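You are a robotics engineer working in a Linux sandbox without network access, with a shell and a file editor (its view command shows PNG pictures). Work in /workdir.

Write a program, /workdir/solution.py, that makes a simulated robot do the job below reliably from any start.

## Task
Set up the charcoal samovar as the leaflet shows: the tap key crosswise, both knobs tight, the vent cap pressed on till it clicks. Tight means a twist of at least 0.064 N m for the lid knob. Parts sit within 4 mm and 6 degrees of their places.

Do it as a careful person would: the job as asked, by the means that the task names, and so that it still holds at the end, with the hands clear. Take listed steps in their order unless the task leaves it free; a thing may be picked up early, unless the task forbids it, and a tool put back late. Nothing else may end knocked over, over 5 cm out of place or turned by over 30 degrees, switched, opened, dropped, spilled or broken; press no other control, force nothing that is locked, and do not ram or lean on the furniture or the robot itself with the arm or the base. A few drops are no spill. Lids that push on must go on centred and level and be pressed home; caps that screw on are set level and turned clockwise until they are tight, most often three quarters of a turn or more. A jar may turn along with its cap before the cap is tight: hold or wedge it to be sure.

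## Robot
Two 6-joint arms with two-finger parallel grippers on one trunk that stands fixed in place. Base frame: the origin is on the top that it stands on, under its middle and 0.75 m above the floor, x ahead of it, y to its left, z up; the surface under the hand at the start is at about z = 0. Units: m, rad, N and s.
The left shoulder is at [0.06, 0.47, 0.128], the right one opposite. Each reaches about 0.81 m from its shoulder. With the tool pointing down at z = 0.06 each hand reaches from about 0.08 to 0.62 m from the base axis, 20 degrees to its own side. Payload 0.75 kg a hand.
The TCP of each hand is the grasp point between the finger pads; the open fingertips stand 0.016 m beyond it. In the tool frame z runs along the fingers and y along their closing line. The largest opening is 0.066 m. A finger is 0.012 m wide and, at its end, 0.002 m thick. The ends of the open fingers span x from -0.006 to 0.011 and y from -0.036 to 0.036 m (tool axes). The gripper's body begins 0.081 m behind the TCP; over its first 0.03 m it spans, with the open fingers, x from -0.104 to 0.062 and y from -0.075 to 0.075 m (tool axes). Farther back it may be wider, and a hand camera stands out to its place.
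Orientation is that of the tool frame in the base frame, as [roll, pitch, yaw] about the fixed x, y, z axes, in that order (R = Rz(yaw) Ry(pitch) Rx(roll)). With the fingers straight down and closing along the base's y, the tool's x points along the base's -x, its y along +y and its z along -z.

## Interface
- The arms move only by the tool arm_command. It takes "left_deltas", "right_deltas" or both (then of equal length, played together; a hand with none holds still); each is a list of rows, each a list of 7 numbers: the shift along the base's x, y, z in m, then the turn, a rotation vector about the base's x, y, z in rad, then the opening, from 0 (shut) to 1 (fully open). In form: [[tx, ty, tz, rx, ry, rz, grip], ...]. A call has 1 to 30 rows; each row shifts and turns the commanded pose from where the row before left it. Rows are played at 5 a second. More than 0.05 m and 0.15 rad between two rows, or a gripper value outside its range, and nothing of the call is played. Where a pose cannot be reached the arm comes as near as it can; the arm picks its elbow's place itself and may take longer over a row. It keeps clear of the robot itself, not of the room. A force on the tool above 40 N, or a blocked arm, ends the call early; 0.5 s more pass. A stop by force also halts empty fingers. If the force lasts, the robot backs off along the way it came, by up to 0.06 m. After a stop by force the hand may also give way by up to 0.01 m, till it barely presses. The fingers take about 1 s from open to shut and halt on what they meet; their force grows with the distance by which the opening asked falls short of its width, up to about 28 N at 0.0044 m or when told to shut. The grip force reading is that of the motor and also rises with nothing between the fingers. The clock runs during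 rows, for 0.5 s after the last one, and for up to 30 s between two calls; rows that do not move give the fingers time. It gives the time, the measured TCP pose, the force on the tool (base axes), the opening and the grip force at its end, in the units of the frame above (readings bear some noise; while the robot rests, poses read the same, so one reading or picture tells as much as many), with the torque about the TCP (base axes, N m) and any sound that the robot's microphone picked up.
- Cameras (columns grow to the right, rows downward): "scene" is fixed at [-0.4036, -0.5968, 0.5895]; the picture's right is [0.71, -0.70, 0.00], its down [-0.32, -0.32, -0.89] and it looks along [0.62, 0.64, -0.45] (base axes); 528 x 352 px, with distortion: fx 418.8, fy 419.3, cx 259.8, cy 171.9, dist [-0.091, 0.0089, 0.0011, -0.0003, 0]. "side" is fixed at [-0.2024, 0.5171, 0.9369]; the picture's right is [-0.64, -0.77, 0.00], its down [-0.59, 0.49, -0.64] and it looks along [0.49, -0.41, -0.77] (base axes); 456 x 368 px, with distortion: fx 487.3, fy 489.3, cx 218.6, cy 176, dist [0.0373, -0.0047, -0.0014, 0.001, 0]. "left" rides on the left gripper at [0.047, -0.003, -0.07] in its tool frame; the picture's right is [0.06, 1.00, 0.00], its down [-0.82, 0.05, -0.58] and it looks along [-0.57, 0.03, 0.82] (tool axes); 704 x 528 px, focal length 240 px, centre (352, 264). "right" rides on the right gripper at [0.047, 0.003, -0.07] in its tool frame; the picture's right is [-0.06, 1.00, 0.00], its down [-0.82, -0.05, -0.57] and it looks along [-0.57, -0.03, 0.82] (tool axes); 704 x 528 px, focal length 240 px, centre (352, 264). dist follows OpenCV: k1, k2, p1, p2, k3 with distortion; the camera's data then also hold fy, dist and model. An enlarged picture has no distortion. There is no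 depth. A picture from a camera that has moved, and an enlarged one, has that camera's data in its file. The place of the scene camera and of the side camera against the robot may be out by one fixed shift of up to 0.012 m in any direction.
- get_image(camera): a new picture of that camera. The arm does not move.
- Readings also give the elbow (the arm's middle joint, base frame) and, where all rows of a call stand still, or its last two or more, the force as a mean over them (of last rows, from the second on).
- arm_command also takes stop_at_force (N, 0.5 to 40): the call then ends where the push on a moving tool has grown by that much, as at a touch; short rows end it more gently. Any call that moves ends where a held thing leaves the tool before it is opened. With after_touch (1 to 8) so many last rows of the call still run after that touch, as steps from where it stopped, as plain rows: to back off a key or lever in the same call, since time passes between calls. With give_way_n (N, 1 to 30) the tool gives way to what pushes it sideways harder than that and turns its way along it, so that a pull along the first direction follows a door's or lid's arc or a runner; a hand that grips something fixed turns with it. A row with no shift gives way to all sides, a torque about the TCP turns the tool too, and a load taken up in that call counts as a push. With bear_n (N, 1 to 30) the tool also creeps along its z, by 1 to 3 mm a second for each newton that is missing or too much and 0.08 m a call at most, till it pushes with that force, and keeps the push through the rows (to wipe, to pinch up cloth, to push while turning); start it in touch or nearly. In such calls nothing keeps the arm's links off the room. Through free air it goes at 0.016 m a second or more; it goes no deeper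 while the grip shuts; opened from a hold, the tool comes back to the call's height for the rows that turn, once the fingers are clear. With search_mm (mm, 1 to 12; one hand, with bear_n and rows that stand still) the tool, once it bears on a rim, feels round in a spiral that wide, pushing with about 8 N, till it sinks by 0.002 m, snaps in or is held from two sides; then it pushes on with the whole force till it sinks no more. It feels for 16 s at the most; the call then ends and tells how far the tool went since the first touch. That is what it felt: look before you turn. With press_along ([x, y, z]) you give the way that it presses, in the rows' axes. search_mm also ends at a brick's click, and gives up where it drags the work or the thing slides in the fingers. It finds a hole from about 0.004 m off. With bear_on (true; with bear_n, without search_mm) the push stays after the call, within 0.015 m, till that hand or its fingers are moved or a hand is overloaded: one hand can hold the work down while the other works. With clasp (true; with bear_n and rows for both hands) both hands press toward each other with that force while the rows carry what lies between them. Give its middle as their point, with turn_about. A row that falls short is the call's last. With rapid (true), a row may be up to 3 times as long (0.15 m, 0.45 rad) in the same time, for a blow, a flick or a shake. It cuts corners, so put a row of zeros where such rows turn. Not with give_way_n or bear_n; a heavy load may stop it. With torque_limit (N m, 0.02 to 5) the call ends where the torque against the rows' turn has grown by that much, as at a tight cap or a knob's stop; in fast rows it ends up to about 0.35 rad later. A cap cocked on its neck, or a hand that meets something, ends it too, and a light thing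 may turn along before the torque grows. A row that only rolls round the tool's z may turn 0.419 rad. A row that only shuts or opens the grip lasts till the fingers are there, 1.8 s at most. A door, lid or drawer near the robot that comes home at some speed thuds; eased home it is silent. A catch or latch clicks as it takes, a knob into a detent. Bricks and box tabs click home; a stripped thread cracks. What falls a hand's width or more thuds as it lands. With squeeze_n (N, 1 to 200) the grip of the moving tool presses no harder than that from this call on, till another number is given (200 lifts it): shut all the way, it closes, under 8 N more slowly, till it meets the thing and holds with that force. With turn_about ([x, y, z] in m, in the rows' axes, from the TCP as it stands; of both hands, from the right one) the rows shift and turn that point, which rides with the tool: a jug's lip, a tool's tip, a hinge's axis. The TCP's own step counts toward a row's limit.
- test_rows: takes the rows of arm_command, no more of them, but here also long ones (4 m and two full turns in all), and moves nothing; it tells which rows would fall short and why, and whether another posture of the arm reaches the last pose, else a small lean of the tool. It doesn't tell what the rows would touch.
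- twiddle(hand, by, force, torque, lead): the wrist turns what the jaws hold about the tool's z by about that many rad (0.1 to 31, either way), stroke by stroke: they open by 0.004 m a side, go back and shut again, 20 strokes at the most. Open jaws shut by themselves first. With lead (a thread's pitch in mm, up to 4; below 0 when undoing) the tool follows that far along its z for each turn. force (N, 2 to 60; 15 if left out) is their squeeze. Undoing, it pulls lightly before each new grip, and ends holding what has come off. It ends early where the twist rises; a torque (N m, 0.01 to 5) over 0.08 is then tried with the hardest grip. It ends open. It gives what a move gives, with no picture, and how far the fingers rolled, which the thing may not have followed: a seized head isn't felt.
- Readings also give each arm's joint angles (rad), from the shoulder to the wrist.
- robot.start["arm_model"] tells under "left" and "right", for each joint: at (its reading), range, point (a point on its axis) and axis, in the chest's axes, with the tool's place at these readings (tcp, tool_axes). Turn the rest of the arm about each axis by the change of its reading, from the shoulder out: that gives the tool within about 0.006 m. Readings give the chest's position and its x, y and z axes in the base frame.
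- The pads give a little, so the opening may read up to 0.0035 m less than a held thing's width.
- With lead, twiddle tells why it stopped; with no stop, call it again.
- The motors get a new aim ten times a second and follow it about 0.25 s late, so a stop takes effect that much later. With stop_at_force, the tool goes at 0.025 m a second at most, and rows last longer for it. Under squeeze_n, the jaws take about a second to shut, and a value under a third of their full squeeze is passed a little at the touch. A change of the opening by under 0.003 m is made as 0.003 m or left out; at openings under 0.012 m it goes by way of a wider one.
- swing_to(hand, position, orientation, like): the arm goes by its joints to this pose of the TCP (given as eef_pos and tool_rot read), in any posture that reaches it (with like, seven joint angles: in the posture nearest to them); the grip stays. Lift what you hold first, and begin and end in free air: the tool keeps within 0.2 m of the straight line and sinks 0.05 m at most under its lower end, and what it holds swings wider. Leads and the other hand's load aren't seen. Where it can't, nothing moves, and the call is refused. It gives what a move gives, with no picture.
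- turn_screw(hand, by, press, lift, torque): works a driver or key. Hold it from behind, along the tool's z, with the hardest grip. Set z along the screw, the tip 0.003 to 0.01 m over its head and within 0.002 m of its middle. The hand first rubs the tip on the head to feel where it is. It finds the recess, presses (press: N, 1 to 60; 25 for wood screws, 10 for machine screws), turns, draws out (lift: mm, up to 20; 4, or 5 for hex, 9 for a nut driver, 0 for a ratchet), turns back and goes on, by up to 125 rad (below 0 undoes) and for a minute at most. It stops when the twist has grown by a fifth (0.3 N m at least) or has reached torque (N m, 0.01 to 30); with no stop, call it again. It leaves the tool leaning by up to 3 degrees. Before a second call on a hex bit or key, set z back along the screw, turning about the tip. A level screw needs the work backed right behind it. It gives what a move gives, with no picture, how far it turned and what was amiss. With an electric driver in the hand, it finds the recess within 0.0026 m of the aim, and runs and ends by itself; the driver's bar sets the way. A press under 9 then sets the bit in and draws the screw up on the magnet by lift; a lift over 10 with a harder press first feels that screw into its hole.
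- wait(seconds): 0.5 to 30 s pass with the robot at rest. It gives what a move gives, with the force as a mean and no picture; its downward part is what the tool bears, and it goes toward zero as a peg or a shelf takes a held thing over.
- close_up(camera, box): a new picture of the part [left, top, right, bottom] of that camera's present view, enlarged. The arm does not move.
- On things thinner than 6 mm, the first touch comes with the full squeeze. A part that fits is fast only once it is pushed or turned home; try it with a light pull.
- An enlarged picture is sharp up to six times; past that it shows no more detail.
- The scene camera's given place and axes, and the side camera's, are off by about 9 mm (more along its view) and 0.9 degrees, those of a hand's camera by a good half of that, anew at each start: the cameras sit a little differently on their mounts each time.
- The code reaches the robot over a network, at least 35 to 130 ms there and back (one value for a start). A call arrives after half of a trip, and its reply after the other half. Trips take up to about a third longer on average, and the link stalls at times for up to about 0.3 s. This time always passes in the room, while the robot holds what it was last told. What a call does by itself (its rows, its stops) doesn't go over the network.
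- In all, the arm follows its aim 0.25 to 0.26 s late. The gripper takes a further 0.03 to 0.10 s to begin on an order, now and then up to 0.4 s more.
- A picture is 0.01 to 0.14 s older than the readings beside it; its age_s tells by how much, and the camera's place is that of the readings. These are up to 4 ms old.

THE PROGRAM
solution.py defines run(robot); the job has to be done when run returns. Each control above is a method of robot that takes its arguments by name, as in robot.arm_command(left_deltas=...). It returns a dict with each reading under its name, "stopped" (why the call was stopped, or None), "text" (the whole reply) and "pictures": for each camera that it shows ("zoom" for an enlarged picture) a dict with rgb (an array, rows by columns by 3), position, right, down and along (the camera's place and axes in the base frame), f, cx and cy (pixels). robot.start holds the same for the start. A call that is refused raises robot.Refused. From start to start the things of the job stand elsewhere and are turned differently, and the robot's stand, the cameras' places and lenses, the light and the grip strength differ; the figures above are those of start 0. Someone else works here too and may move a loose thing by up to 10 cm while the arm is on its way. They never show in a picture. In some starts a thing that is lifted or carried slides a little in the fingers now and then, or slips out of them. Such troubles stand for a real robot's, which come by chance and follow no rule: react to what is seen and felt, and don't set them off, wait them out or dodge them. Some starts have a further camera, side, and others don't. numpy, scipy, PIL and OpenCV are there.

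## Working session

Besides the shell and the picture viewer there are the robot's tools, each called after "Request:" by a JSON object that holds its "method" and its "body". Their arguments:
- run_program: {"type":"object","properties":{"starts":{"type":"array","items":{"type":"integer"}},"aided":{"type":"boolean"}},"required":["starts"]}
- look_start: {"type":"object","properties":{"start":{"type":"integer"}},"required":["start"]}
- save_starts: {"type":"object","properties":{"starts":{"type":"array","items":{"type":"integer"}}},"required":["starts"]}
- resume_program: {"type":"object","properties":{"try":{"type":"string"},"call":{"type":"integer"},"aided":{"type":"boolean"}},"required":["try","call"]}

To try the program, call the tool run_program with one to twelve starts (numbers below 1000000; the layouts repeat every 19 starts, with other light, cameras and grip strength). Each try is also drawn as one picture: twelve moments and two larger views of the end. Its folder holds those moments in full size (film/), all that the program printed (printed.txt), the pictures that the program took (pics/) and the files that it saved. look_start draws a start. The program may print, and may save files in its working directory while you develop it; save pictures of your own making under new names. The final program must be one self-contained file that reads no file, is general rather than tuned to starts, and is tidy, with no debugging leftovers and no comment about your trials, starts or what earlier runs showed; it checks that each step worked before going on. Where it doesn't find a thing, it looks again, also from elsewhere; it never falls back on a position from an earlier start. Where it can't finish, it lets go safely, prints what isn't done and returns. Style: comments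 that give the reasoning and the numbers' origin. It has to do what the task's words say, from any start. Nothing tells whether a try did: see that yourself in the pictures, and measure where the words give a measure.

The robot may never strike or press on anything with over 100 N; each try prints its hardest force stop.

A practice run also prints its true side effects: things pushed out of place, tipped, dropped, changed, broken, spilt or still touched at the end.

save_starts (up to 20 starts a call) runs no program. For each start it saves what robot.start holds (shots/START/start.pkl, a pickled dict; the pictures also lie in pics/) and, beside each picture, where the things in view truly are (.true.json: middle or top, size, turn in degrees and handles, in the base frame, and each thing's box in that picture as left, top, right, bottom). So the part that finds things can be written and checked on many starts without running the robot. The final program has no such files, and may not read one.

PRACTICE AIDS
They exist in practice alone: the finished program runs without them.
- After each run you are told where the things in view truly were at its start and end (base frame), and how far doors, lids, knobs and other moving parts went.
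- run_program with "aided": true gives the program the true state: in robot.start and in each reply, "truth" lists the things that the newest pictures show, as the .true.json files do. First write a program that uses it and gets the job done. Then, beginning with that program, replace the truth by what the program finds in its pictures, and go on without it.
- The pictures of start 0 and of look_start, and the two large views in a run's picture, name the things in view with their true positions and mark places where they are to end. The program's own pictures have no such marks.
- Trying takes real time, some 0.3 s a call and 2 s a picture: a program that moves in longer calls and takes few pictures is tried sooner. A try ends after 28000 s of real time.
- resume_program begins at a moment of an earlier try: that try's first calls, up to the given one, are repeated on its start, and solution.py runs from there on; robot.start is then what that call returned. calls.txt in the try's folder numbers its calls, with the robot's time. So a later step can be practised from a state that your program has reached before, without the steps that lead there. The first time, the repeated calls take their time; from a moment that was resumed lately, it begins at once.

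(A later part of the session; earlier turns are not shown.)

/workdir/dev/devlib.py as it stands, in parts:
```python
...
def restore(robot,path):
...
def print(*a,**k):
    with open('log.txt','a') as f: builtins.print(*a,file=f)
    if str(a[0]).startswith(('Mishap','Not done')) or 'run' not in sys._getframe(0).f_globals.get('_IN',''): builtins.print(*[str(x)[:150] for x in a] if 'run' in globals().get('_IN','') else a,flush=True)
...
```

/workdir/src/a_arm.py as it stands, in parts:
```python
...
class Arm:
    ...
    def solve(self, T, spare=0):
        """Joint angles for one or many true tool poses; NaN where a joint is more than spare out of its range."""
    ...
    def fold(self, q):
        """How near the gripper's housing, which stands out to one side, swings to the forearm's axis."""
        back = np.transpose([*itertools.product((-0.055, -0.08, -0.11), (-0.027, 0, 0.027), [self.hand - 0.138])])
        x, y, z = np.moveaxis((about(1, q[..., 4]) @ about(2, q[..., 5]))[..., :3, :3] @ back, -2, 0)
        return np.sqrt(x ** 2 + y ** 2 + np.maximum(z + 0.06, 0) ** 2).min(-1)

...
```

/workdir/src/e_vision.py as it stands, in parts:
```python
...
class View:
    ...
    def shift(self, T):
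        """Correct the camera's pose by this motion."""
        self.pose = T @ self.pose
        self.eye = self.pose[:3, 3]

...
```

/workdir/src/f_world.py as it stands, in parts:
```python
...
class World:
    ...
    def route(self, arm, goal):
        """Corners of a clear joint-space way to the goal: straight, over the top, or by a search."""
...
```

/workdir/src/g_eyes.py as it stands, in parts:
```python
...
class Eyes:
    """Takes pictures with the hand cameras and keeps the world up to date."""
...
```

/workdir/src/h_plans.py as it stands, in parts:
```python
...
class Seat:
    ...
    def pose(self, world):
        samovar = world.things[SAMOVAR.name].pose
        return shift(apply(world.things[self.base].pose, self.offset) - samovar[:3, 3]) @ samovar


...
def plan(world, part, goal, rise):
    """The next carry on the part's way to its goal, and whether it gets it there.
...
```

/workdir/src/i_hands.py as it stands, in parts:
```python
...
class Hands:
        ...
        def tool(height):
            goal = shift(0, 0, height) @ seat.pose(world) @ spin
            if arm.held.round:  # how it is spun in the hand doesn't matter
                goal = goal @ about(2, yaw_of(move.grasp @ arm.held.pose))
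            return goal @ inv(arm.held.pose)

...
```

Request:
{"method": "run_program", "body": {"starts": [304,310,191,307,308,309,312,316,318,320]}}

```text
start 304: the program crashed; ended at 675 s after 392 calls; force stops 0; side effects: none; picture: runs/053_start304/film.png
truly, at the start (base frame, m): tap key middle [0.225, 0.125, 0.039], turned -117.0 degrees; ring lid middle [0.335, 0.197, 0.023], turned -90.0 degrees; samovar crown middle [0.198, 0.25, 0.028], turned -17.0 degrees; small teapot middle [0.359, -0.255, 0.046], turned 51.0 degrees; small teapot lid middle [0.169, -0.298, 0.024], turned -36.0 degrees; lid knob middle [0.223, -0.223, 0.021], turned -19.0 degrees; lid knob middle [0.145, -0.211, 0.021], turned 110.0 degrees; steam vent cap middle [0.118, 0.107, 0.01], turned -134.0 degrees; charcoal samovar middle [0.269, -0.025, 0.125], turned -90.0 degrees; tea board middle [0.275, -0.025, 0.017], turned -90.0 degrees; charcoal samovar leaflet middle [0.539, 0.28, 0.133], turned -91.0 degrees
truly, at the end (base frame, m): tap key middle [0.225, 0.125, 0.039], turned -117.0 degrees; ring lid middle [0.31, -0.025, 0.202], turned -90.0 degrees; samovar crown middle [0.238, 0.209, 0.037], turned 157.0 degrees; small teapot middle [0.359, -0.255, 0.046], turned 51.0 degrees; small teapot lid middle [0.169, -0.298, 0.024], turned -36.0 degrees; lid knob middle [0.223, -0.221, 0.02], turned 53.0 degrees; lid knob middle [0.149, -0.21, 0.021], turned 29.0 degrees; steam vent cap middle [0.117, 0.107, 0.01], turned -140.0 degrees; charcoal samovar middle [0.269, -0.025, 0.125], turned -90.0 degrees; tea board middle [0.275, -0.025, 0.017], turned -90.0 degrees; charcoal samovar leaflet middle [0.539, 0.28, 0.133], turned -91.0 degrees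; scrap tray middle [0.035, 0.645, 0.014], turned -90.0 degrees
Traceback (most recent call last):
  File "solution.py", line 8, in run
    return scen.scenario(robot,k)
           ~~~~~~~~~~~~~^^^^^^^^^
  File "/workdir/dev/scen.py", line 19, in scenario
    j.work()
    ~~~~~~^^
  File "/workdir/src/j_job.py", line 176, in work
    if not self.attempt(step, name):
           ~~~~~~~~~~~~^^^^^^^^^^^^
  File "/workdir/src/j_job.py", line 168, in attempt
    step(name)
    ~~~~^^^^^^
  File "/workdir/dev/scen.py", line 16, in <lambda>
    def L(n,t): return (f'lay {n}',lambda name:lay(j,name,t),n)
                                               ~~~^^^^^^^^^^
  File "/workdir/dev/scen.py", line 12, in lay
    mv=min(opts,key=lambda m:m.cost); log('LAY',name,tilt,mv.goal[:3,3]*1e3,mv.arm.name,mv.cost)
ValueError: min() iterable argument is empty

start 310: the program crashed; ended at 1175 s after 677 calls; force stops 0; side effects: none; picture: runs/053_start310/film.png
truly, at the start (base frame, m): tap key middle [0.18, 0.15, 0.041], turned -90.0 degrees; ring lid middle [0.335, 0.247, 0.023], turned -90.0 degrees; samovar crown middle [0.189, 0.298, 0.028], turned 27.0 degrees; small teapot middle [0.337, -0.28, 0.046], turned 177.0 degrees; small teapot lid middle [0.168, -0.196, 0.024], turned -161.0 degrees; lid knob middle [0.234, -0.132, 0.02], turned 94.0 degrees; lid knob middle [0.132, -0.13, 0.02], turned 85.0 degrees; steam vent cap middle [0.138, 0.186, 0.016], turned -132.0 degrees; charcoal samovar middle [0.269, 0.025, 0.125], turned -90.0 degrees; tea board middle [0.275, 0.025, 0.017], turned -90.0 degrees; charcoal samovar leaflet middle [0.537, 0.309, 0.133], turned -90.0 degrees
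truly, at the end (base frame, m): tap key middle [0.18, 0.15, 0.041], turned -90.0 degrees; ring lid middle [0.309, 0.026, 0.202], turned -90.0 degrees; samovar crown middle [0.311, 0.026, 0.236], turned 103.0 degrees; small teapot middle [0.31, 0.026, 0.286], turned -90.0 degrees; small teapot lid middle [0.168, -0.196, 0.024], turned -161.0 degrees; lid knob middle [0.234, -0.132, 0.02], turned 94.0 degrees; lid knob middle [0.132, -0.13, 0.02], turned 85.0 degrees; steam vent cap middle [0.139, 0.186, 0.016], turned -132.0 degrees; charcoal samovar middle [0.27, 0.026, 0.125], turned -90.0 degrees; tea board middle [0.275, 0.025, 0.017], turned -90.0 degrees; charcoal samovar leaflet middle [0.537, 0.309, 0.133], turned -90.0 degrees
Traceback (most recent call last):
  File "solution.py", line 8, in run
    return scen.scenario(robot,k)
           ~~~~~~~~~~~~~^^^^^^^^^
  File "/workdir/dev/scen.py", line 19, in scenario
    j.work()
    ~~~~~~^^
  File "/workdir/src/j_job.py", line 176, in work
    if not self.attempt(step, name):
           ~~~~~~~~~~~~^^^^^^^^^^^^
  File "/workdir/src/j_job.py", line 168, in attempt
    step(name)
    ~~~~^^^^^^
  File "/workdir/dev/scen.py", line 16, in <lambda>
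    def L(n,t): return (f'lay {n}',lambda name:lay(j,name,t),n)
                                               ~~~^^^^^^^^^^
  File "/workdir/dev/scen.py", line 12, in lay
    mv=min(opts,key=lambda m:m.cost); log('LAY',name,tilt,mv.goal[:3,3]*1e3,mv.arm.name,mv.cost)
ValueError: min() iterable argument is empty

start 191: the program ran to its end; ended at 2598 s after 1498 calls; force stops 0; side effects: none; picture: runs/053_start191/film.png
truly, at the start (base frame, m): tap key middle [0.13, 0.15, 0.041], turned -90.0 degrees; ring lid middle [0.262, 0.326, 0.023], turned -50.0 degrees; samovar crown middle [0.062, 0.267, 0.025], turned 47.0 degrees; small teapot middle [0.344, -0.222, 0.046], turned -64.0 degrees; small teapot lid middle [0.169, -0.279, 0.024], turned 37.0 degrees; lid knob middle [0.196, 0.171, 0.021], turned -1.0 degrees; lid knob middle [0.115, -0.13, 0.024], turned -90.0 degrees; steam vent cap middle [0.153, -0.124, 0.017], turned 50.0 degrees; charcoal samovar middle [0.219, 0.025, 0.125], turned -90.0 degrees; charcoal samovar leaflet middle [0.489, 0.311, 0.133], turned -90.0 degrees; tea board middle [0.225, 0.025, 0.017], turned -90.0 degrees
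truly, at the end (base frame, m): tap key middle [0.141, 0.028, 0.131], turned -90.0 degrees; ring lid middle [0.261, 0.028, 0.202], turned -88.0 degrees; samovar crown middle [0.26, 0.027, 0.236], turned 121.0 degrees; small teapot middle [0.259, 0.026, 0.286], turned -90.0 degrees; small teapot lid middle [0.259, 0.026, 0.332], turned -38.0 degrees; lid knob middle [0.259, 0.082, 0.214], turned 84.0 degrees; lid knob middle [0.263, -0.026, 0.214], turned 168.0 degrees; steam vent cap middle [0.209, 0.027, 0.209], turned -156.0 degrees; charcoal samovar leaflet middle [0.489, 0.311, 0.133], turned -90.0 degrees

start 307: the program ran to its end; ended at 3048 s after 1753 calls; force stops 0; side effects: none; picture: runs/053_start307/film.png
truly, at the start (base frame, m): tap key middle [0.051, 0.15, 0.01], turned -100.0 degrees; ring lid middle [0.335, 0.197, 0.023], turned -90.0 degrees; samovar crown middle [0.154, 0.294, 0.026], turned -169.0 degrees; small teapot middle [0.369, -0.321, 0.046], turned 123.0 degrees; small teapot lid middle [0.214, -0.282, 0.024], turned -175.0 degrees; lid knob middle [0.134, -0.244, 0.02], turned -40.0 degrees; lid knob middle [0.201, -0.192, 0.021], turned 153.0 degrees; steam vent cap middle [0.225, -0.15, 0.019], turned -90.0 degrees; charcoal samovar middle [0.269, -0.025, 0.125], turned -90.0 degrees; tea board middle [0.275, -0.025, 0.017], turned -90.0 degrees; charcoal samovar leaflet middle [0.54, 0.275, 0.133], turned -90.0 degrees
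truly, at the end (base frame, m): tap key middle [0.19, -0.023, 0.131], turned 89.0 degrees; ring lid middle [0.311, -0.026, 0.202], turned -90.0 degrees; samovar crown middle [0.31, -0.024, 0.236], turned -77.0 degrees; small teapot middle [0.31, -0.024, 0.286], turned -91.0 degrees; small teapot lid middle [0.31, -0.023, 0.332], turned -131.0 degrees; lid knob middle [0.311, -0.08, 0.214], turned -94.0 degrees; lid knob middle [0.311, 0.028, 0.214], turned -163.0 degrees; steam vent cap middle [0.259, -0.026, 0.21], turned -106.0 degrees; charcoal samovar leaflet middle [0.54, 0.275, 0.133], turned -90.0 degrees; scrap tray middle [0.035, 0.645, 0.014], turned -90.0 degrees

start 308: the program ran to its end; ended at 2809 s after 1652 calls; force stops 0; side effects: none; picture: runs/053_start308/film.png
truly, at the start (base frame, m): tap key middle [0.235, 0.176, 0.039], turned 144.0 degrees; ring lid middle [0.369, 0.284, 0.023], turned 173.0 degrees; samovar crown middle [0.22, 0.27, 0.028], turned -40.0 degrees; small teapot middle [0.34, -0.208, 0.046], turned 6.0 degrees; small teapot lid middle [0.224, -0.348, 0.021], turned -38.0 degrees; lid knob middle [0.215, -0.12, 0.024], turned -90.0 degrees; lid knob middle [0.215, -0.18, 0.024], turned -90.0 degrees; steam vent cap middle [0.182, -0.24, 0.017], turned -147.0 degrees; charcoal samovar middle [0.319, -0.025, 0.125], turned -90.0 degrees; tea board middle [0.325, -0.025, 0.017], turned -90.0 degrees; charcoal samovar leaflet middle [0.594, 0.291, 0.133], turned -89.0 degrees
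truly, at the end (base frame, m): tap key middle [0.242, -0.024, 0.131], turned 92.0 degrees; ring lid middle [0.361, -0.025, 0.202], turned -88.0 degrees; samovar crown middle [0.362, -0.024, 0.236], turned -107.0 degrees; small teapot middle [0.363, -0.026, 0.286], turned -89.0 degrees; small teapot lid middle [0.362, -0.026, 0.332], turned 63.0 degrees; lid knob middle [0.359, 0.029, 0.214], turned -43.0 degrees; lid knob middle [0.363, -0.079, 0.214], turned -147.0 degrees; steam vent cap middle [0.309, -0.027, 0.209], turned 172.0 degrees; scrap tray middle [0.085, 0.645, 0.014], turned -90.0 degrees
Mishap: the right arm can't reach there

start 309: the program ran to its end; ended at 2870 s after 1676 calls; force stops 1, the hardest at 40 N; side effects: none; picture: runs/053_start309/film.png
truly, at the start (base frame, m): tap key middle [0.23, 0.1, 0.041], turned -90.0 degrees; ring lid middle [0.385, 0.197, 0.023], turned -90.0 degrees; samovar crown middle [0.247, 0.253, 0.028], turned 134.0 degrees; small teapot middle [0.459, -0.309, 0.046], turned 124.0 degrees; small teapot lid middle [0.271, -0.252, 0.024], turned -46.0 degrees; lid knob middle [0.093, -0.189, 0.013], turned -136.0 degrees; lid knob middle [0.199, -0.188, 0.02], turned -32.0 degrees; steam vent cap middle [0.28, -0.18, 0.016], turned -48.0 degrees; charcoal samovar middle [0.319, -0.025, 0.125], turned -90.0 degrees; tea board middle [0.325, -0.025, 0.017], turned -90.0 degrees; charcoal samovar leaflet middle [0.59, 0.275, 0.133], turned -90.0 degrees
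truly, at the end (base frame, m): tap key middle [0.242, -0.026, 0.131], turned -92.0 degrees; ring lid middle [0.362, -0.025, 0.202], turned -91.0 degrees; samovar crown middle [0.361, -0.027, 0.236], turned 75.0 degrees; small teapot middle [0.36, -0.028, 0.286], turned -90.0 degrees; small teapot lid middle [0.359, -0.028, 0.332], turned -1.0 degrees; lid knob middle [0.361, -0.079, 0.214], turned -3.0 degrees; lid knob middle [0.364, 0.029, 0.214], turned 177.0 degrees; steam vent cap middle [0.31, -0.024, 0.209], turned -159.0 degrees; scrap tray middle [0.085, 0.645, 0.014], turned -90.0 degrees
Mishap: the right arm was stopped: stopped in row 3 (right hand): the force on the tool passed its limit at 40 N (the readings are from after the stop); the c

start 312: the program ran to its end; ended at 2706 s after 1500 calls; force stops 0; side effects: none; picture: runs/053_start312/film.png
truly, at the start (base frame, m): tap key middle [0.078, -0.206, 0.01], turned 35.0 degrees; ring lid middle [0.351, 0.254, 0.023], turned 175.0 degrees; samovar crown middle [0.178, 0.279, 0.028], turned -104.0 degrees; small teapot middle [0.395, -0.287, 0.046], turned 129.0 degrees; small teapot lid middle [0.243, -0.299, 0.024], turned -123.0 degrees; lid knob middle [0.129, -0.17, 0.02], turned 72.0 degrees; lid knob middle [0.245, -0.203, 0.021], turned -5.0 degrees; steam vent cap middle [0.13, -0.135, 0.016], turned -60.0 degrees; charcoal samovar middle [0.269, -0.025, 0.125], turned -90.0 degrees; charcoal samovar leaflet middle [0.547, 0.228, 0.133], turned -90.0 degrees
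truly, at the end (base frame, m): tap key middle [0.191, -0.029, 0.131], turned -91.0 degrees; ring lid middle [0.311, -0.026, 0.202], turned -88.0 degrees; samovar crown middle [0.31, -0.026, 0.236], turned -176.0 degrees; small teapot middle [0.311, -0.026, 0.286], turned -88.0 degrees; small teapot lid middle [0.311, -0.026, 0.332], turned -75.0 degrees; lid knob middle [0.309, 0.028, 0.214], turned 156.0 degrees; lid knob middle [0.313, -0.08, 0.214], turned -61.0 degrees; steam vent cap middle [0.259, -0.028, 0.209], turned 162.0 degrees; scrap tray middle [0.035, 0.645, 0.014], turned -90.0 degrees; charcoal samovar leaflet middle [0.547, 0.228, 0.133], turned -90.0 degrees

start 316: the program ran to its end; ended at 2899 s after 1590 calls; force stops 0; side effects: none; picture: runs/053_start316/film.png
truly, at the start (base frame, m): tap key middle [0.247, 0.218, 0.018], turned -25.0 degrees; ring lid middle [0.407, 0.284, 0.023], turned -90.0 degrees; samovar crown middle [0.195, 0.345, 0.025], turned 114.0 degrees; small teapot middle [0.497, -0.188, 0.042], turned 30.0 degrees; small teapot lid middle [0.244, -0.248, 0.024], turned 134.0 degrees; lid knob middle [0.285, -0.178, 0.02], turned 119.0 degrees; lid knob middle [0.102, 0.048, 0.013], turned 159.0 degrees; steam vent cap middle [0.193, 0.169, 0.016], turned 3.0 degrees; charcoal samovar middle [0.319, 0.025, 0.125], turned -90.0 degrees; tea board middle [0.325, 0.025, 0.017], turned -90.0 degrees; charcoal samovar leaflet middle [0.59, 0.325, 0.133], turned -90.0 degrees
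truly, at the end (base frame, m): tap key middle [0.242, 0.028, 0.131], turned -91.0 degrees; ring lid middle [0.362, 0.028, 0.202], turned -89.0 degrees; samovar crown middle [0.362, 0.026, 0.236], turned -35.0 degrees; small teapot middle [0.362, 0.025, 0.286], turned -91.0 degrees; small teapot lid middle [0.362, 0.026, 0.332], turned 178.0 degrees; lid knob middle [0.363, -0.026, 0.214], turned -95.0 degrees; lid knob middle [0.361, 0.082, 0.214], turned 108.0 degrees; steam vent cap middle [0.31, 0.027, 0.209], turned -157.0 degrees; charcoal samovar leaflet middle [0.59, 0.325, 0.133], turned -90.0 degrees; scrap tray middle [0.085, 0.695, 0.014], turned -90.0 degrees

start 318: the program ran to its end; ended at 2798 s after 1644 calls; force stops 0; side effects: none; picture: runs/053_start318/film.png
truly, at the start (base frame, m): tap key middle [0.189, 0.236, 0.039], turned 28.0 degrees; ring lid middle [0.385, 0.297, 0.023], turned -90.0 degrees; samovar crown middle [0.248, 0.327, 0.028], turned -19.0 degrees; small teapot middle [0.37, -0.194, 0.046], turned -90.0 degrees; small teapot lid middle [0.256, -0.243, 0.022], turned -33.0 degrees; lid knob middle [0.209, -0.069, 0.021], turned -59.0 degrees; lid knob middle [0.169, 0.089, 0.014], turned -132.0 degrees; steam vent cap middle [0.253, -0.114, 0.017], turned 23.0 degrees; charcoal samovar middle [0.319, 0.075, 0.125], turned -90.0 degrees; tea board middle [0.325, 0.075, 0.017], turned -90.0 degrees; charcoal samovar leaflet middle [0.59, 0.375, 0.133], turned -90.0 degrees
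truly, at the end (base frame, m): tap key middle [0.241, 0.077, 0.131], turned -88.0 degrees; ring lid middle [0.362, 0.079, 0.202], turned -91.0 degrees; samovar crown middle [0.36, 0.079, 0.236], turned -90.0 degrees; small teapot middle [0.358, 0.078, 0.286], turned -90.0 degrees; small teapot lid middle [0.357, 0.078, 0.332], turned 87.0 degrees; lid knob middle [0.361, 0.025, 0.214], turned -104.0 degrees; lid knob middle [0.363, 0.133, 0.214], turned 49.0 degrees; steam vent cap middle [0.31, 0.08, 0.209], turned -154.0 degrees; charcoal samovar leaflet middle [0.59, 0.375, 0.133], turned -90.0 degrees; charcoal samovar middle [0.32, 0.079, 0.125], turned -89.0 degrees

start 320: the program ran to its end; ended at 3050 s after 1748 calls; force stops 0; side effects: none; picture: runs/053_start320/film.png
truly, at the start (base frame, m): tap key middle [0.18, 0.1, 0.041], turned -90.0 degrees; ring lid middle [0.33, 0.259, 0.023], turned -116.0 degrees; samovar crown middle [0.127, 0.27, 0.025], turned -115.0 degrees; small teapot middle [0.316, -0.315, 0.046], turned -58.0 degrees; small teapot lid middle [0.15, -0.267, 0.024], turned -111.0 degrees; lid knob middle [0.165, -0.12, 0.024], turned -90.0 degrees; lid knob middle [0.094, 0.048, 0.013], turned -165.0 degrees; steam vent cap middle [0.217, -0.193, 0.016], turned -39.0 degrees; charcoal samovar middle [0.269, -0.025, 0.125], turned -90.0 degrees; tea board middle [0.275, -0.025, 0.017], turned -90.0 degrees; charcoal samovar leaflet middle [0.542, 0.291, 0.133], turned -90.0 degrees
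truly, at the end (base frame, m): tap key middle [0.189, -0.024, 0.131], turned -91.0 degrees; ring lid middle [0.309, -0.024, 0.202], turned -91.0 degrees; samovar crown middle [0.309, -0.025, 0.236], turned 145.0 degrees; small teapot middle [0.309, -0.027, 0.286], turned -91.0 degrees; small teapot lid middle [0.31, -0.027, 0.332], turned -66.0 degrees; lid knob middle [0.307, -0.078, 0.214], turned 165.0 degrees; lid knob middle [0.31, 0.03, 0.214], turned -136.0 degrees; steam vent cap middle [0.257, -0.023, 0.209], turned 155.0 degrees; charcoal samovar leaflet middle [0.542, 0.291, 0.133], turned -90.0 degrees; scrap tray middle [0.035, 0.645, 0.014], turned -90.0 degrees
Mishap: the right arm was stopped: it fell short
Mishap: the right arm was stopped: stopped in row 21 (right hand): the held thing left the tool; the commanded pose is now the measured one
```

```bash
cd /workdir; for s in 308 309 320; do echo "== $s"; grep -n -B7 -A7 "^Mishap" runs/053_start$s/log.txt | cut -c1-230; done
```

```text
== 308
224- inspect teapot lid [ 229.6 -349.6   21.5] 13.6 0.8
225-teapot lid 18.0 [364.1 -22.5 317.9] right True 2.87 lean 35.0 [48. 48.]
226- sight teapot lid [-0.3 -0.4 -0.5 -0.9 -1.6 -0.4] 0.88
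227- at [-0.5  0.1  0.7  4.6  3.3 -3.6]
228- gap 16.4
229- base teapot [ 0.4  0.3 -0.2  1.6 -6.8  5.6] 0.72
230- locate teapot lid [  0.2   0.3  -2.8 114.7 -75.5  -0.4] 0.76
231:Mishap: the right arm can't reach there
232-review [ -0.5  -0.4   0.2   0.   -0.  -19.5] 0.46
233- base crown [ -0.2  -0.2  -0.3 -11.    9.8  -0.1] 0.74
234- locate teapot [ 0.1  0.3 -0.3  0.4  6.4 10.3] 0.66
235-check teapot [ 0.5 -1.4  0.7] 0.26 1.1
236- inspect teapot lid [ 230.  -350.4   21.4] 13.23 0.82
237-teapot lid 18.0 [364.  -22.4 317.6] right True 2.87 lean 35.0 [48. 48.]
238- sight teapot lid [ 0.1 -0.3 -0.5 -0.1  1.5  0.3] 0.89
== 309
168-Done: set the ring lid straight again
169-saved s7 at call 1115 t 1935.8
170- recount teapot 0.41
171- inspect vent cap [ 288.9 -179.2   16.8] 87.6 0.76
172-vent cap 16.9 [319.  -21.4 200.4] right True 3.92 lean 35.0 [24.9 46.9]
173- sight vent cap [ 0.2  0.3 -0.   1.  -1.4 -2.1] 0.83
174-   # 1164 arm_command stopped in row 3 (right hand): the force on the tool passed its limit at 40 N (the readings are from after the stop); the commanded pose is now the measured one
175:Mishap: the right arm was stopped: stopped in row 3 (right hand): the force on the tool passed its limit at 40 N (the readings are from after the stop); the commanded pose is now the measured one
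176-review [ 0.7 -0.6  0.4  0.  -0.  -1.6] 0.42
177- base samovar [-0.7  0.  -0.9  0.  -0.   3.9] 0.56
178- locate ring lid [-0.8 -0.2 -0.9 -0.   2.3  3.2] 0.69
179-check ring lid [0.9 0.6 0.4] 0.25 -1.04
180- recount teapot 0.4
181- inspect vent cap [ 288.5 -179.    17.1] 87.62 0.8
182-vent cap 16.9 [318.9 -22.3 200.1] right True 4.33 lean 65.0 [46.9 46.9]
== 320
218-Done: put the crown on
219-saved s10 at call 1377 t 2437.8
220- inspect teapot [ 314.7 -314.    45.7] 0.29 0.69
221-teapot 53.8 [307.2 -23.4 248.2] right True 3.27 lean 25.0 [66. 66.]
222- sight teapot [ 0.4  0.1  0.6 -0.6 -1.4  0.7] 0.76
223- at [-0.2  0.1  0.6  3.1 -5.5 -3. ]
224- gap 52.9
225:Mishap: the right arm was stopped: it fell short
226-   # 1422 arm_command stopped in row 21 (right hand): the held thing left the tool; the commanded pose is now the measured one
227:Mishap: the right arm was stopped: stopped in row 21 (right hand): the held thing left the tool; the commanded pose is now the measured one
228-review [-0.4 -0.4 -0.7  0.   0.  -1.9] 0.48
229- base samovar [0.6 0.2 0.4 0.  0.  4.9] 0.76
230- locate crown [ 0.7  0.1  0.3  2.1 -0.4 -0. ] 0.8
231-check crown [-0.2  0.4 -0.1] 0.1 0
232- inspect teapot [ 301.3 -345.6   31.7] 7.15 0.19
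233- inspect teapot [ 300.  -358.7   43.4] 51.12 0.64
234-teapot 53.8 [307.5 -23.8 247.8] right True 3.45 lean 30.0 [66. 66.]
```

```bash
cd /workdir; for s in 191 307 308 309 312 316 318 320; do echo "== $s"; sed -n '/saved s9 /,$p' runs/053_start$s/log.txt | grep -E "^(crown|teapot)|hover|down|miss|check|swivel|Mishap" | cut -c1-110; done
```

```text
== 191
crown 62.0 [258.4  30.2 216.5] left True 4.12 lean 10.0 [66. 66.]
 hover [-0.1  0.2  0.2 -1.9  1.2 -1.1]
 down [-0.1  0.3 -0.2 -0.4 -1.1  0.4]
 miss [0.7 0.1 3.8] 0.7
check crown [ 0.1 -0.2  0.6] 0.1 0
teapot 53.8 [258.3  30.1 249. ] right True 3.43 lean 30.0 [66. 66.]
 hover [ 0.1  0.1 -1.3  0.1 -3.5 -0.6]
 down [  0.3  -1.   -0.8  15.9 -10.4  -0.4]
 miss [-1.8 -0.3  3.6] 2.72
check teapot [-1.4 -0.   0.6] 0.09 0.43
teapot lid 18.0 [256.1  30.1 317.6] right True 2.87 lean 35.0 [48. 48.]
 hover [-0.2 -0.3 -0.5 -9.3  2.6  2.8]
 down [-0.8 -0.3 -1.6  3.9 -0.1  5. ]
 miss [ 0.7 -0.9  3.5] 3.03
check teapot lid [ 0.8 -0.1 -0.2] 0.28 0
check teapot [-1.1 -0.8  0.4] 0.17 0.49
check tap key [-0.9 -0.2 -1.6] 0.47 -179.82
== 307
crown 62.0 [309.5 -24.  213.3] left True 4.46 lean 25.0 [66. 66.]
 hover [ 0.1  0.4 -0.1 10.9 -0.2  6.6]
 down [-0.2  0.2 -1.4  2.2  3.8  1.5]
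 miss [-1.1  0.1  3.6] 1.09
check crown [-0.5  0.6  2.2] 0.14 0
teapot 53.8 [308.4 -23.6 247.9] right True 3.27 lean 25.0 [66. 66.]
 hover [  0.3  -0.6   2.7 -10.7   9.2  -0.3]
 down [  1.5  -0.8  -5.7 -13.6   7.4  -1.1]
 miss [-1.3 -1.1  8.9] 0.62
 hover [-0.3 -0.5  0.2 -2.9 -4.6  1.7]
 down [ -0.3  -0.4  -1.7  11.8 -11.5  -4.3]
 miss [1.1 0.4 0.5] 1.69
check teapot [0.2 0.4 0.1] 0.17 0.27
teapot lid 18.0 [309.  -22.5 316.3] right True 2.7 lean 30.0 [48. 48.]
 hover [ 0.6 -0.2 -0.7  1.9  5.9  2.3]
 down [-0.5 -2.  -1.1 15.4 -1.   4.6]
 miss [1.3 0.5 1.7] 1.45
check teapot lid [ 0.8  0.8 -0.1] 0.25 0
check teapot [-0.1  0.5  1.4] 0.14 0.45
check tap key [-0.2  0.4  0.1] 0.17 0.67
== 308
crown 62.0 [363.4 -21.5 217.1] left True 4.64 lean 30.0 [66. 66.]
 hover [-0.5 -0.8  0.9 -2.7  7.6  2. ]
 down [  0.3  -2.2 -21.5  -4.5   5.4  -1.7]
 miss [-1.7  5.1 27.3] 0.93
 hover [-0.3 -0.8 -0.8 -2.  -4.8  2.2]
 down [ 0.5 -1.2 -6.6  4.  -0.  -4. ]
 miss [-0.6  2.4  6.1] 1.07
check crown [0.9 0.4 0.3] 0.29 0
teapot 53.8 [364.3 -20.9 249.2] right True 3.63 lean 35.0 [66. 66.]
 hover [ 0.8  0.4 -1.  -8.2  6.2  1.6]
 down [-0.1  0.3 -0.6 -0.6  5.3  1. ]
 miss [0.3 0.7 3.1] 2.1
check teapot [ 0.1 -1.8  0.9] 0.36 0.19
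teapot lid 18.0 [364.1 -22.5 317.9] right True 2.87 lean 35.0 [48. 48.]
Mishap: the right arm can't reach there
check teapot [ 0.5 -1.4  0.7] 0.26 1.1
teapot lid 18.0 [364.  -22.4 317.6] right True 2.87 lean 35.0 [48. 48.]
 hover [  0.2  -1.1  -2.5 -23.2   4.9  -6.7]
 down [-0.1  1.  -1.2  1.  -5.   4. ]
 miss [-0.4 -1.6  1.7] 3.87
check teapot lid [-0.2 -0.5 -0.4] 0.2 0
check teapot [ 0.7 -1.7  1.5] 0.89 0.18
check tap key [-0.2  0.5 -1.7] 0.5 1.65
== 309
crown 62.0 [369.9 -23.7 216.6] left True 4.64 lean 30.0 [66. 66.]
 hover [ 0.2 -0.4 -0.2  1.  -3.7  0.3]
 down [-0.5 -0.2 -1.7  4.5 -5.6 11.3]
 miss [-0.   0.2  5.2] 1.69
check crown [-0.1 -0.4 -0.5] 0.18 0
teapot 53.8 [369.3 -23.9 248.1] right True 3.44 lean 30.0 [66. 66.]
 hover [  0.    0.3  -0.4 -14.4   6.9   2.4]
 down [ 1.  -1.  -0.4 -5.6 -1.9 -4.8]
 miss [-1.1  0.3 -1. ] 0.84
check teapot [-0.1 -0.1 -1.7] 0.37 0.76
teapot lid 18.0 [368.8 -24.9 316.6] right True 2.87 lean 35.0 [48. 48.]
 hover [ 0.2 -0.3 -0.3 -2.2 -7.  -1.5]
 down [ 1.4 -0.9 -0.5  1.7 -9.  -1.4]
 miss [-1.4 -1.1  1.5] 2.32
check teapot lid [-1.1 -1.  -0.2] 0.4 0
check teapot [-0.5 -0.8 -0.8] 0.68 -0.24
check tap key [-0.1  0.1 -1.5] 0.76 178.6
== 312
crown 62.0 [315.2 -30.  212.3] left True 4.51 lean 25.0 [66. 66.]
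 hover [-0.8  0.1 -0.3  2.6  2.1 -1.4]
 down [-0.6 -0.4  1.2 -0.5 -9.5  0.8]
 miss [-0.4 -0.   3.8] 1.0
check crown [-0.2  0.7  2. ] 0.59 0
teapot 53.8 [314.3 -29.6 246. ] right True 3.27 lean 25.0 [66. 66.]
 hover [-0.4 -0.6 -0.  -7.8  1.  -0.9]
 down [-2.  -1.2 -0.8 -0.8 -0.1  5.1]
 miss [1.5 0.4 2.9] 0.83
check teapot [ 1.1 -0.2 -0.2] 0.43 -0.38
teapot lid 18.0 [316.9 -29.5 314.3] right True 2.7 lean 30.0 [48. 48.]
 hover [-0.7 -0.1 -0.5  2.5 -0.4  5.5]
 down [ 0.1  0.6 -1.7  5.3 -2.   4.9]
 miss [-0.6 -1.3  3. ] 2.16
check teapot lid [-0.6 -0.1 -0.3] 0.43 0
check teapot [ 0.7  0.7 -0.3] 0.42 -0.11
check tap key [ 0.5  0.9 -0.9] 1.44 -1.82
== 316
crown 62.0 [362.9  27.1 216.2] left True 4.34 lean 20.0 [66. 66.]
 hover [-0.1  0.  -0.4 -6.6  4.3  1.6]
 down [ 0.4 -0.1 -1.5  4.9  3.6 -1.1]
 miss [-1.4  0.4  6.5] 0.77
check crown [ 0.  -0.2  0.4] 0.2 0
teapot 53.8 [362.5  26.9 248.8] right True 5.46 lean 70.0 [66. 66.]
 hover [-0.3  0.2  1.3 -3.2  5.6 -1.2]
 down [ 0.3  0.1  0.3 -0.3 -1.1  1.8]
 miss [-0.6 -1.9  1.6] 0.88
check teapot [-0.7 -2.2  0.6] 0.32 -0.78
teapot lid 18.0 [362.   25.3 317.3] right True 3.16 lean 45.0 [48. 48.]
 hover [-0.8  0.6  1.2  3.4 10.9  0.7]
 down [ 1.  -0.5 -1.9  7.6 -3.  -1.8]
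 miss [-1.9 -0.8  4.3] 0.49
 hover [ 0.2  0.5 -0.2 -1.3  6.   4.5]
 down [-0.3 -1.3 -1.6 11.6 -2.9  5.1]
 miss [0.6 1.5 0.5] 1.7
check teapot lid [ 0.6  1.  -0. ] 0.24 0
check teapot [ 0.5 -1.   0.1] 0.71 -0.82
check tap key [-1.  -1.2 -2.1] 0.68 -0.19
== 318
crown 62.0 [362.3  82.2 217. ] left True 4.12 lean 10.0 [66. 66.]
 hover [-0.   0.2 -0.4  1.6  8.9  2. ]
 down [-0.1  0.5 -0.4  3.3  2.6  3.2]
 miss [-1.3 -0.2  5.1] 1.45
check crown [-0.7 -0.6  0.7] 0.46 0
teapot 53.8 [361.3  82.1 249.6] right True 4.12 lean 50.0 [66. 66.]
 hover [ 1.  -0.  -0.6  1.2 11.2 -0.5]
 down [-0.6 -0.5  0.5  1.6  0.2  6.3]
 miss [-2.8  2.1  0.3] 1.48
check teapot [-2.4  0.1 -1. ] 0.18 -0.49
teapot lid 18.0 [358.4  82.9 318. ] right True 3.41 lean 55.0 [48. 48.]
 hover [-0.3 -0.3 -1.  -5.7  3.3  5.2]
 down [-0.9 -0.1  1.  11.1 -4.   8.3]
 miss [-0.2 -1.4  0.3] 1.28
check teapot lid [-0.6 -0.7 -0.3] 0.04 0
check teapot [-0.7 -0.2 -0.3] 0.95 -1.61
check tap key [-0.3 -0.5 -1.5] 0.81 1.3
== 320
crown 62.0 [307.7 -24.1 215.9] left True 4.46 lean 25.0 [66. 66.]
 hover [-0.9 -2.   1.  15.8 12.8 -6.7]
 down [ -0.6  -0.1  -1.6 -10.   -2.8  -3. ]
 miss [0.4 1.5 6.8] 3.89
check crown [-0.3  0.5 -0.1] 0.06 0
teapot 53.8 [307.2 -23.4 248.2] right True 3.27 lean 25.0 [66. 66.]
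Mishap: the right arm was stopped: it fell short
Mishap: the right arm was stopped: stopped in row 21 (right hand): the held thing left the tool; the commanded
check crown [-0.2  0.4 -0.1] 0.1 0
teapot 53.8 [307.5 -23.8 247.8] right True 3.45 lean 30.0 [66. 66.]
 hover [0.3 0.5 0.2 1.2 3.  3.1]
 down [ 0.  -0.6  0.3  6.4 -0.  -3.6]
 miss [ 0.7 -0.3  2. ] 1.14
check teapot [ 0.2 -1.7  0.7] 0.14 -0.32
teapot lid 18.0 [307.5 -25.1 316.4] right True 2.7 lean 30.0 [48. 48.]
 hover [ 0.2 -0.1 -0.2  9.8 -3.7  2.7]
 down [-1.2  0.9 -0.9 11.  -2.6  4.2]
 miss [ 0.6 -1.1  3.6] 1.1
check teapot lid [ 0.5 -1.2 -0.5] 0.55 0
check teapot [-0.2 -1.   1.2] 0.31 -0.12
check tap key [-0.9  0.4 -2. ] 0.85 0.22
```

```bash
cd /workdir; for s in 304 310; do echo "== $s"; sed -n '/saved s3 /,$p' runs/053_start$s/log.txt | cut -c1-150; done
```

```text
== 304
saved s3 at call 299 t 513.4
 inspect crown [197.  249.9  27.7] 0.07 0.75
LAY crown 85 [221.7 201.6  36.1] left 4.35
 sight crown [ 0.2 -0.1  0.2 -1.5  2.3  0. ] 0.85
 at [ -0.    0.2   1.4   4.5 -11.   -6.5]
 gap 61.2
 locate crown [ 0.1  0.3 -0.4  0.4  1.  -8.3] 0.68
 locate crown [-2.3  0.2 -2.2 -9.2 15.6 -3.4] 0.57
 hover [ 0.3 -0.5 -0.   4.   5.4 -5.3]
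 down [ -0.1   0.9  -1.4   0.8  -1.8 -13.8]
 locate crown [-1.2  0.4 -1.7  5.5 -8.9 -0.3] 0.68
 miss [-1.1 -0.5 -0.3] 0.91
Done: lay crown
saved s4 at call 381 t 656.4
 inspect crown [236.7 208.1  36.8] 80.31 0.73
== 310
saved s3 at call 311 t 532.4
 inspect crown [188.6 301.3  28.1] 0.42 0.76
LAY crown 85 [220.1 259.1  36.8] left 5.53
 sight crown [-0.2  0.1  0.1  2.   7.5 -0. ] 0.86
 at [-0.1  0.5  1.2 -1.7 -4.8  3.9]
 gap 61.2
 locate crown [ 0.2 -1.   0.8 -0.8  3.5  6.5] 0.71
 locate crown [ -0.7  -0.4  -1.9   2.5 -18.4 -16.7] 0.56
 hover [ 0.2  0.3  0.3  3.5 -1.5 -7.1]
 down [ 0.3  0.6 -1.   1.4 -3.3 -9.9]
 locate crown [ 0.   0.1  0.1 -3.5 26.3 21.3] 0.73
 miss [-0.3 -0.4  1.2] 2.48
Done: lay crown
saved s4 at call 389 t 669.6
 inspect crown [236.2 260.8  38.1] 81.17 0.7
crown 54.6 [311.5  29.3 217.1] left True 4.9 lean 85.0 [66. 66.]
 sight crown [ 0.3 -0.4 -0.5 -0.8  3.3  3.2] 0.81
 at [ 0.3  0.2  1.2 -1.  -1.5 -1.7]
 gap 53.2
 base samovar [-0.3  0.5  0.2 -0.  -0.   5.3] 0.67
 locate crown [ -0.   -0.3   0.6 -10.4   2.3  -0. ] 0.73
 base samovar [-0.4 -1.   0.9 -0.   0.  -5.7] 0.71
 locate crown [-1.6 -1.4 -0.7 -1.2  2.3  0. ] 0.6
 hover [-0.5  0.1 -0.8  0.7 -4.  -4.7]
 down [ 0.7  0.  -1.8  3.5  1.6  4.6]
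 base samovar [ 0.9  1.4 -0.3 -0.   0.  10.8] 0.73
 locate crown [  1.2   1.2  -1.7 -17.1  29.1  -0.1] 0.7
 miss [-0.5 -0.1  0.4] 1.97
 base samovar [ 0.2  0.1 -0.2 -0.   0.  -7.2] 0.69
 locate crown [  0.8   0.6  -1.3  15.8 -29.4   0.2] 0.74
check crown [ 0.1  0.3 -0.7] 0.3 0
Done: put the crown on
saved s5 at call 495 t 841.7
 inspect teapot [ 342.  -276.    47.2] 0.22 0.7
LAY teapot 52 [ 345.3 -171.    29.3] right 2.58
 sight teapot [-0.5  0.2  0.4  5.7  1.3  4.4] 0.76
 at [ 0.2 -0.6  1.4  0.8 -8.6  1.7]
 gap 53.6
 locate teapot [ 1.2 -0.2 -2.  -7.8  4.2 -3.8] 0.6
 locate teapot [-1.9 -0.  -0.5  3.6  1.3 14. ] 0.51
 hover [-0.7 -0.3  1.1 -3.7  5.6 -1.1]
 down [-0.8 -0.7 -1.6  2.4  5.  -3.1]
 locate teapot [ 0.5 -0.8 -1.5 -0.2 -9.6 -7.6] 0.56
 miss [ 1.3 -0.1  0.1] 0.84
Done: lay teapot
saved s6 at call 570 t 988.2
 inspect teapot [ 336.  -203.2   52.5] 51.58 0.62
teapot 53.8 [312.1  30.8 249. ] right True 3.79 lean 40.0 [66. 66.]
 sight teapot [ -0.4  -0.5  -0.1 -10.2   2.   -5.4] 0.73
 at [-0.5 -0.5  0.9 -7.3  2.2 -2.3]
 gap 53.6
 base crown [  1.3  -0.8  -0.8  -2.4 -15.2   0. ] 0.72
 locate teapot [  3.1  -2.   -0.6 -10.6 -38.7  -5.8] 0.55
 base crown [-1.4  0.2  0.8 -9.9 11.1 -0.2] 0.72
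 locate teapot [ -0.7  -2.1   2.3 -34.5  23.2 -10.3] 0.57
 hover [ 0.2  0.4  0.3 -5.   4.6  1. ]
 down [-0.2  0.4  0.2 -1.   0.3 -4.6]
 base crown [  1.8  -0.4  -0.4  -4.6 -14.5   0.2] 0.64
 locate teapot [  1.6   0.8   1.8  37.4 -26.8   6.5] 0.56
 miss [0.4 0.7 2. ] 2.69
 base crown [-2.3  0.1  0.1 -2.1 23.6 -0.5] 0.69
 locate teapot [ -2.2  -0.1  -1.5 -41.4  20.    1.3] 0.68
check teapot [-0.3  0.5  0.4] 0.43 0.72
Done: put the teapot on
saved s7 at call 666 t 1155.1
 inspect teapot lid [ 172.2 -193.7   25.3] 0.3 0.8
```

```bash
cd /workdir; echo 309; sed -n 1135,1168p runs/053_start309/calls.txt; echo 320; sed -n 1400,1426p runs/053_start320/calls.txt; for s in 197 203; do grep -n -B8 -A3 "fell short" runs/050_start$s/log.txt | cut -c1-140; done; cat runs/049_start72/printed.txt | head -5
```

```text
309
1135 1972.4 s arm_command
1136 1972.4 s close_up
1137 1981.1 s arm_command
1138 1981.2 s test_rows
1139 1987.5 s arm_command
1140 1989.1 s arm_command
1141 1990.3 s arm_command
1142 1991.4 s arm_command
1143 1992.6 s arm_command
1144 1993.7 s arm_command
1145 1994.9 s arm_command
1146 1994.9 s close_up
1147 1996.5 s arm_command
1148 1997.9 s arm_command
1149 1999.0 s arm_command
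1150 2000.2 s arm_command
1151 2001.4 s arm_command
1152 2002.5 s arm_command
1153 2003.7 s arm_command
1154 2004.8 s arm_command
1155 2006.0 s arm_command
1156 2007.2 s arm_command
1157 2008.3 s arm_command
1158 2009.5 s arm_command
1159 2010.6 s arm_command
1160 2012.0 s arm_command
1161 2013.2 s arm_command
1162 2014.3 s arm_command
1163 2015.5 s arm_command
1164 2016.5 s arm_command
1165 2017.8 s arm_command
1166 2019.4 s arm_command
1167 2020.8 s arm_command
1168 2021.9 s arm_command
320
1400 2487.6 s arm_command
1401 2488.8 s arm_command
1402 2490.0 s arm_command
1403 2491.2 s arm_command
1404 2491.3 s close_up
1405 2492.9 s arm_command
1406 2494.3 s arm_command
1407 2495.7 s arm_command
1408 2496.9 s arm_command
1409 2498.1 s arm_command
1410 2499.3 s arm_command
1411 2500.9 s arm_command
1412 2502.5 s arm_command
1413 2504.1 s arm_command
1414 2505.4 s arm_command
1415 2506.6 s arm_command
1416 2506.9 s test_rows
1417 2511.9 s arm_command
1418 2513.0 s arm_command
1419 2514.2 s arm_command
1420 2515.2 s swing_to
1421 2515.2 s test_rows
1422 2520.8 s arm_command
1423 2522.4 s arm_command
1424 2524.0 s arm_command
1425 2525.4 s arm_command
1426 2526.5 s arm_command
99- inspect second knob [164.9 -70.8  24. ] 0.63 0.65
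100-second knob 25.0 [308.9  78.9 202.3] left True 1.11 lean 0.0 [55. 55.]
101- sight second knob [ 0.2 -0.9 -0.7 -0.3  2.9  0. ] 0.68
102- at [-0.5  0.4  0.8 -9.7 -0.6 -0.4]
103- gap 23.6
104- base ring lid [-0.3  0.6 -0.4 -1.6  2.3 -9.9] 0.81
105- locate second knob [-0.9 -1.5 -0.7 -8.9  7.6 -0.1] 0.67
106-   # 761 ["right hand out of reach, approached as far as the arm can: row 20 (row 20: the arm can't take that pose from this posture; sh
107:Mishap: the right arm was stopped: it fell short
108-review [  0.3  -1.6   0.7  -0.    0.  -11. ] 0.42
109- base samovar [-0.4  1.7 -0.7  0.  -0.   5.8] 0.58
110- locate ring lid [-0.2  1.  -0.3 -0.  -4.7 19.8] 0.71
84- gap 15.6
85- sight first knob [-0.1 -0.3 -1.2 -0.1 -0.5 -0. ] 0.7
86-  stroke 684 5.0 0.06 False [ 0.8 -0.7 -0. ] [ 0.7 -0.2 -4. ] 4.0 23.5
87-  stroke 696 5.0 0.06 False [ 0.6 -1.1 -0.1] [-2.4 -1.4 -1.2] 4.21 23.5
88-  stroke 705 5.0 0.07 False [ 0.4 -0.2 -1.4] [-2.6  0.2 -2.7] 4.41 23.5
89-  stroke 714 5.0 0.05 False [ 0.1 -0.5  0.2] [-1.8  0.5 -1. ] 5.09 23.5
90-  stroke 721 5.0 0.09 False [-0.1 -1.3  4.3] [-3.4 -0.3  2.2] 4.97 23.5
91-  stroke 731 0.17 -0.11 True [-0.7 -0.6 -1.9] [-1.6 -1.3 -1.7] 4.89 23.5
92:Mishap: the right arm was stopped: it fell short
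93-review [  1.7  -1.4   1.3   0.    0.  -25.1] 0.39
94- base ring lid [-0.7  0.7 -1.2  1.6  0.3 -1.7] 0.84
95- locate first knob [-3.   0.8 -4.4 -3.3 -6.4 -0. ] 0.78
Done: find the parts
Mishap: the left arm was stopped: it fell short
Done: put the tap key in crosswise
Done: put the ring lid on
Done: screw the first knob tight
```

```bash
cd /workdir; cat > /tmp/t33.py <<'EOF'
import sys; sys.path.insert(0,'/workdir/dev')
from devlib import *
import os; os.chdir('/tmp')
class Rb: Refused=Exception
b,w,extra=restore(Rb,'/workdir/runs/053_start320/s10.state')
for a in b.arms: a.q=Eyes.REST*a.mirror
seat=SEATS['teapot']; part=w.things['teapot']
mv,final=plan(w,part,seat.pose(w),seat.rise); arm=mv.arm
print(arm.name,mv.cost,np.arccos(-mv.grasp[2,2])/DEG); print('low',arm.low,'high',arm.high,'err',arm.errors[:6])
arm.q=arm.solve(shift(0,0,mv.lift)@part.pose@mv.grasp); print('start',arm.q)
arm.held=part.at(inv(mv.grasp)); del w.things['teapot']; arm.gap=mv.width
for h in (seat.rise+.02,seat.rise+.01,seat.rise,0):
    q=arm.solve(shift(0,0,h)@mv.goal@mv.grasp); print(h,q,arm.fold(q))
q=arm.solve(shift(0,0,seat.rise+.02)@mv.goal@mv.grasp)
for p in w.route(arm,q): print('corner',p,arm.tool(p)[:3,3])
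EOF
python3 /tmp/t33.py; ls runs/053_start320/pics/*.png | sed 's/.*\///' | sort -n | awk -F_ '$1>1480 && $1<1560' | tr '\n' ' '; sed -n 725,742p runs/050_start203/calls.txt
```

```text
right 3.271126483518489 25.000000000000004
low [-2.96 -1.73  0.4  -2.96  0.2  -2.96] high [2.96 1.13 3.02 2.96 2.11 2.96] err [ 0.   -0.   -0.    0.01 -0.01  0.04]
start [ 0.26 -0.21  2.21  0.47  1.1  -1.6 ]
0.039 [ 1.07  0.45  0.48 -0.03  1.79 -0.01] 0.12371729049673762
0.028999999999999998 [ 1.07  0.39  0.61 -0.03  1.71 -0.01] 0.12640558866380344
0.019 [ 1.07  0.36  0.71 -0.03  1.64 -0.01] 0.1283799409828704
0 [ 1.07  0.31  0.86 -0.03  1.54 -0.  ] 0.1312459792311835
corner [ 0.26 -0.29  1.69  0.41  1.63 -1.34] [ 0.32 -0.32  0.3 ]
corner [ 1.07  0.45  0.48 -0.03  1.79 -0.01] [ 0.31 -0.03  0.37]
1499_zoom.png 1502_zoom.png 1507_zoom.png 1510_zoom.png 1513_zoom.png 1516_zoom.png 1522_left.png 1527_right.png 1530_zoom.png 1533_zoom.png 1536_zoom.png 1541_left.png 1544_left.png 1547_left.png 1550_left.png 1553_left.png 1556_left.png 1559_left.png 725 1455.4 s arm_command
726 1456.9 s arm_command
727 1458.2 s arm_command
728 1459.6 s arm_command
729 1461.3 s arm_command
730 1462.7 s arm_command
731 1464.2 s arm_command
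732 1465.7 s arm_command
733 1468.2 s arm_command
734 1470.0 s arm_command
735 1471.8 s arm_command
736 1473.5 s arm_command
737 1475.2 s arm_command
738 1476.8 s arm_command
739 1478.2 s arm_command
740 1479.9 s arm_command
741 1481.6 s arm_command
742 1483.2 s arm_command
```

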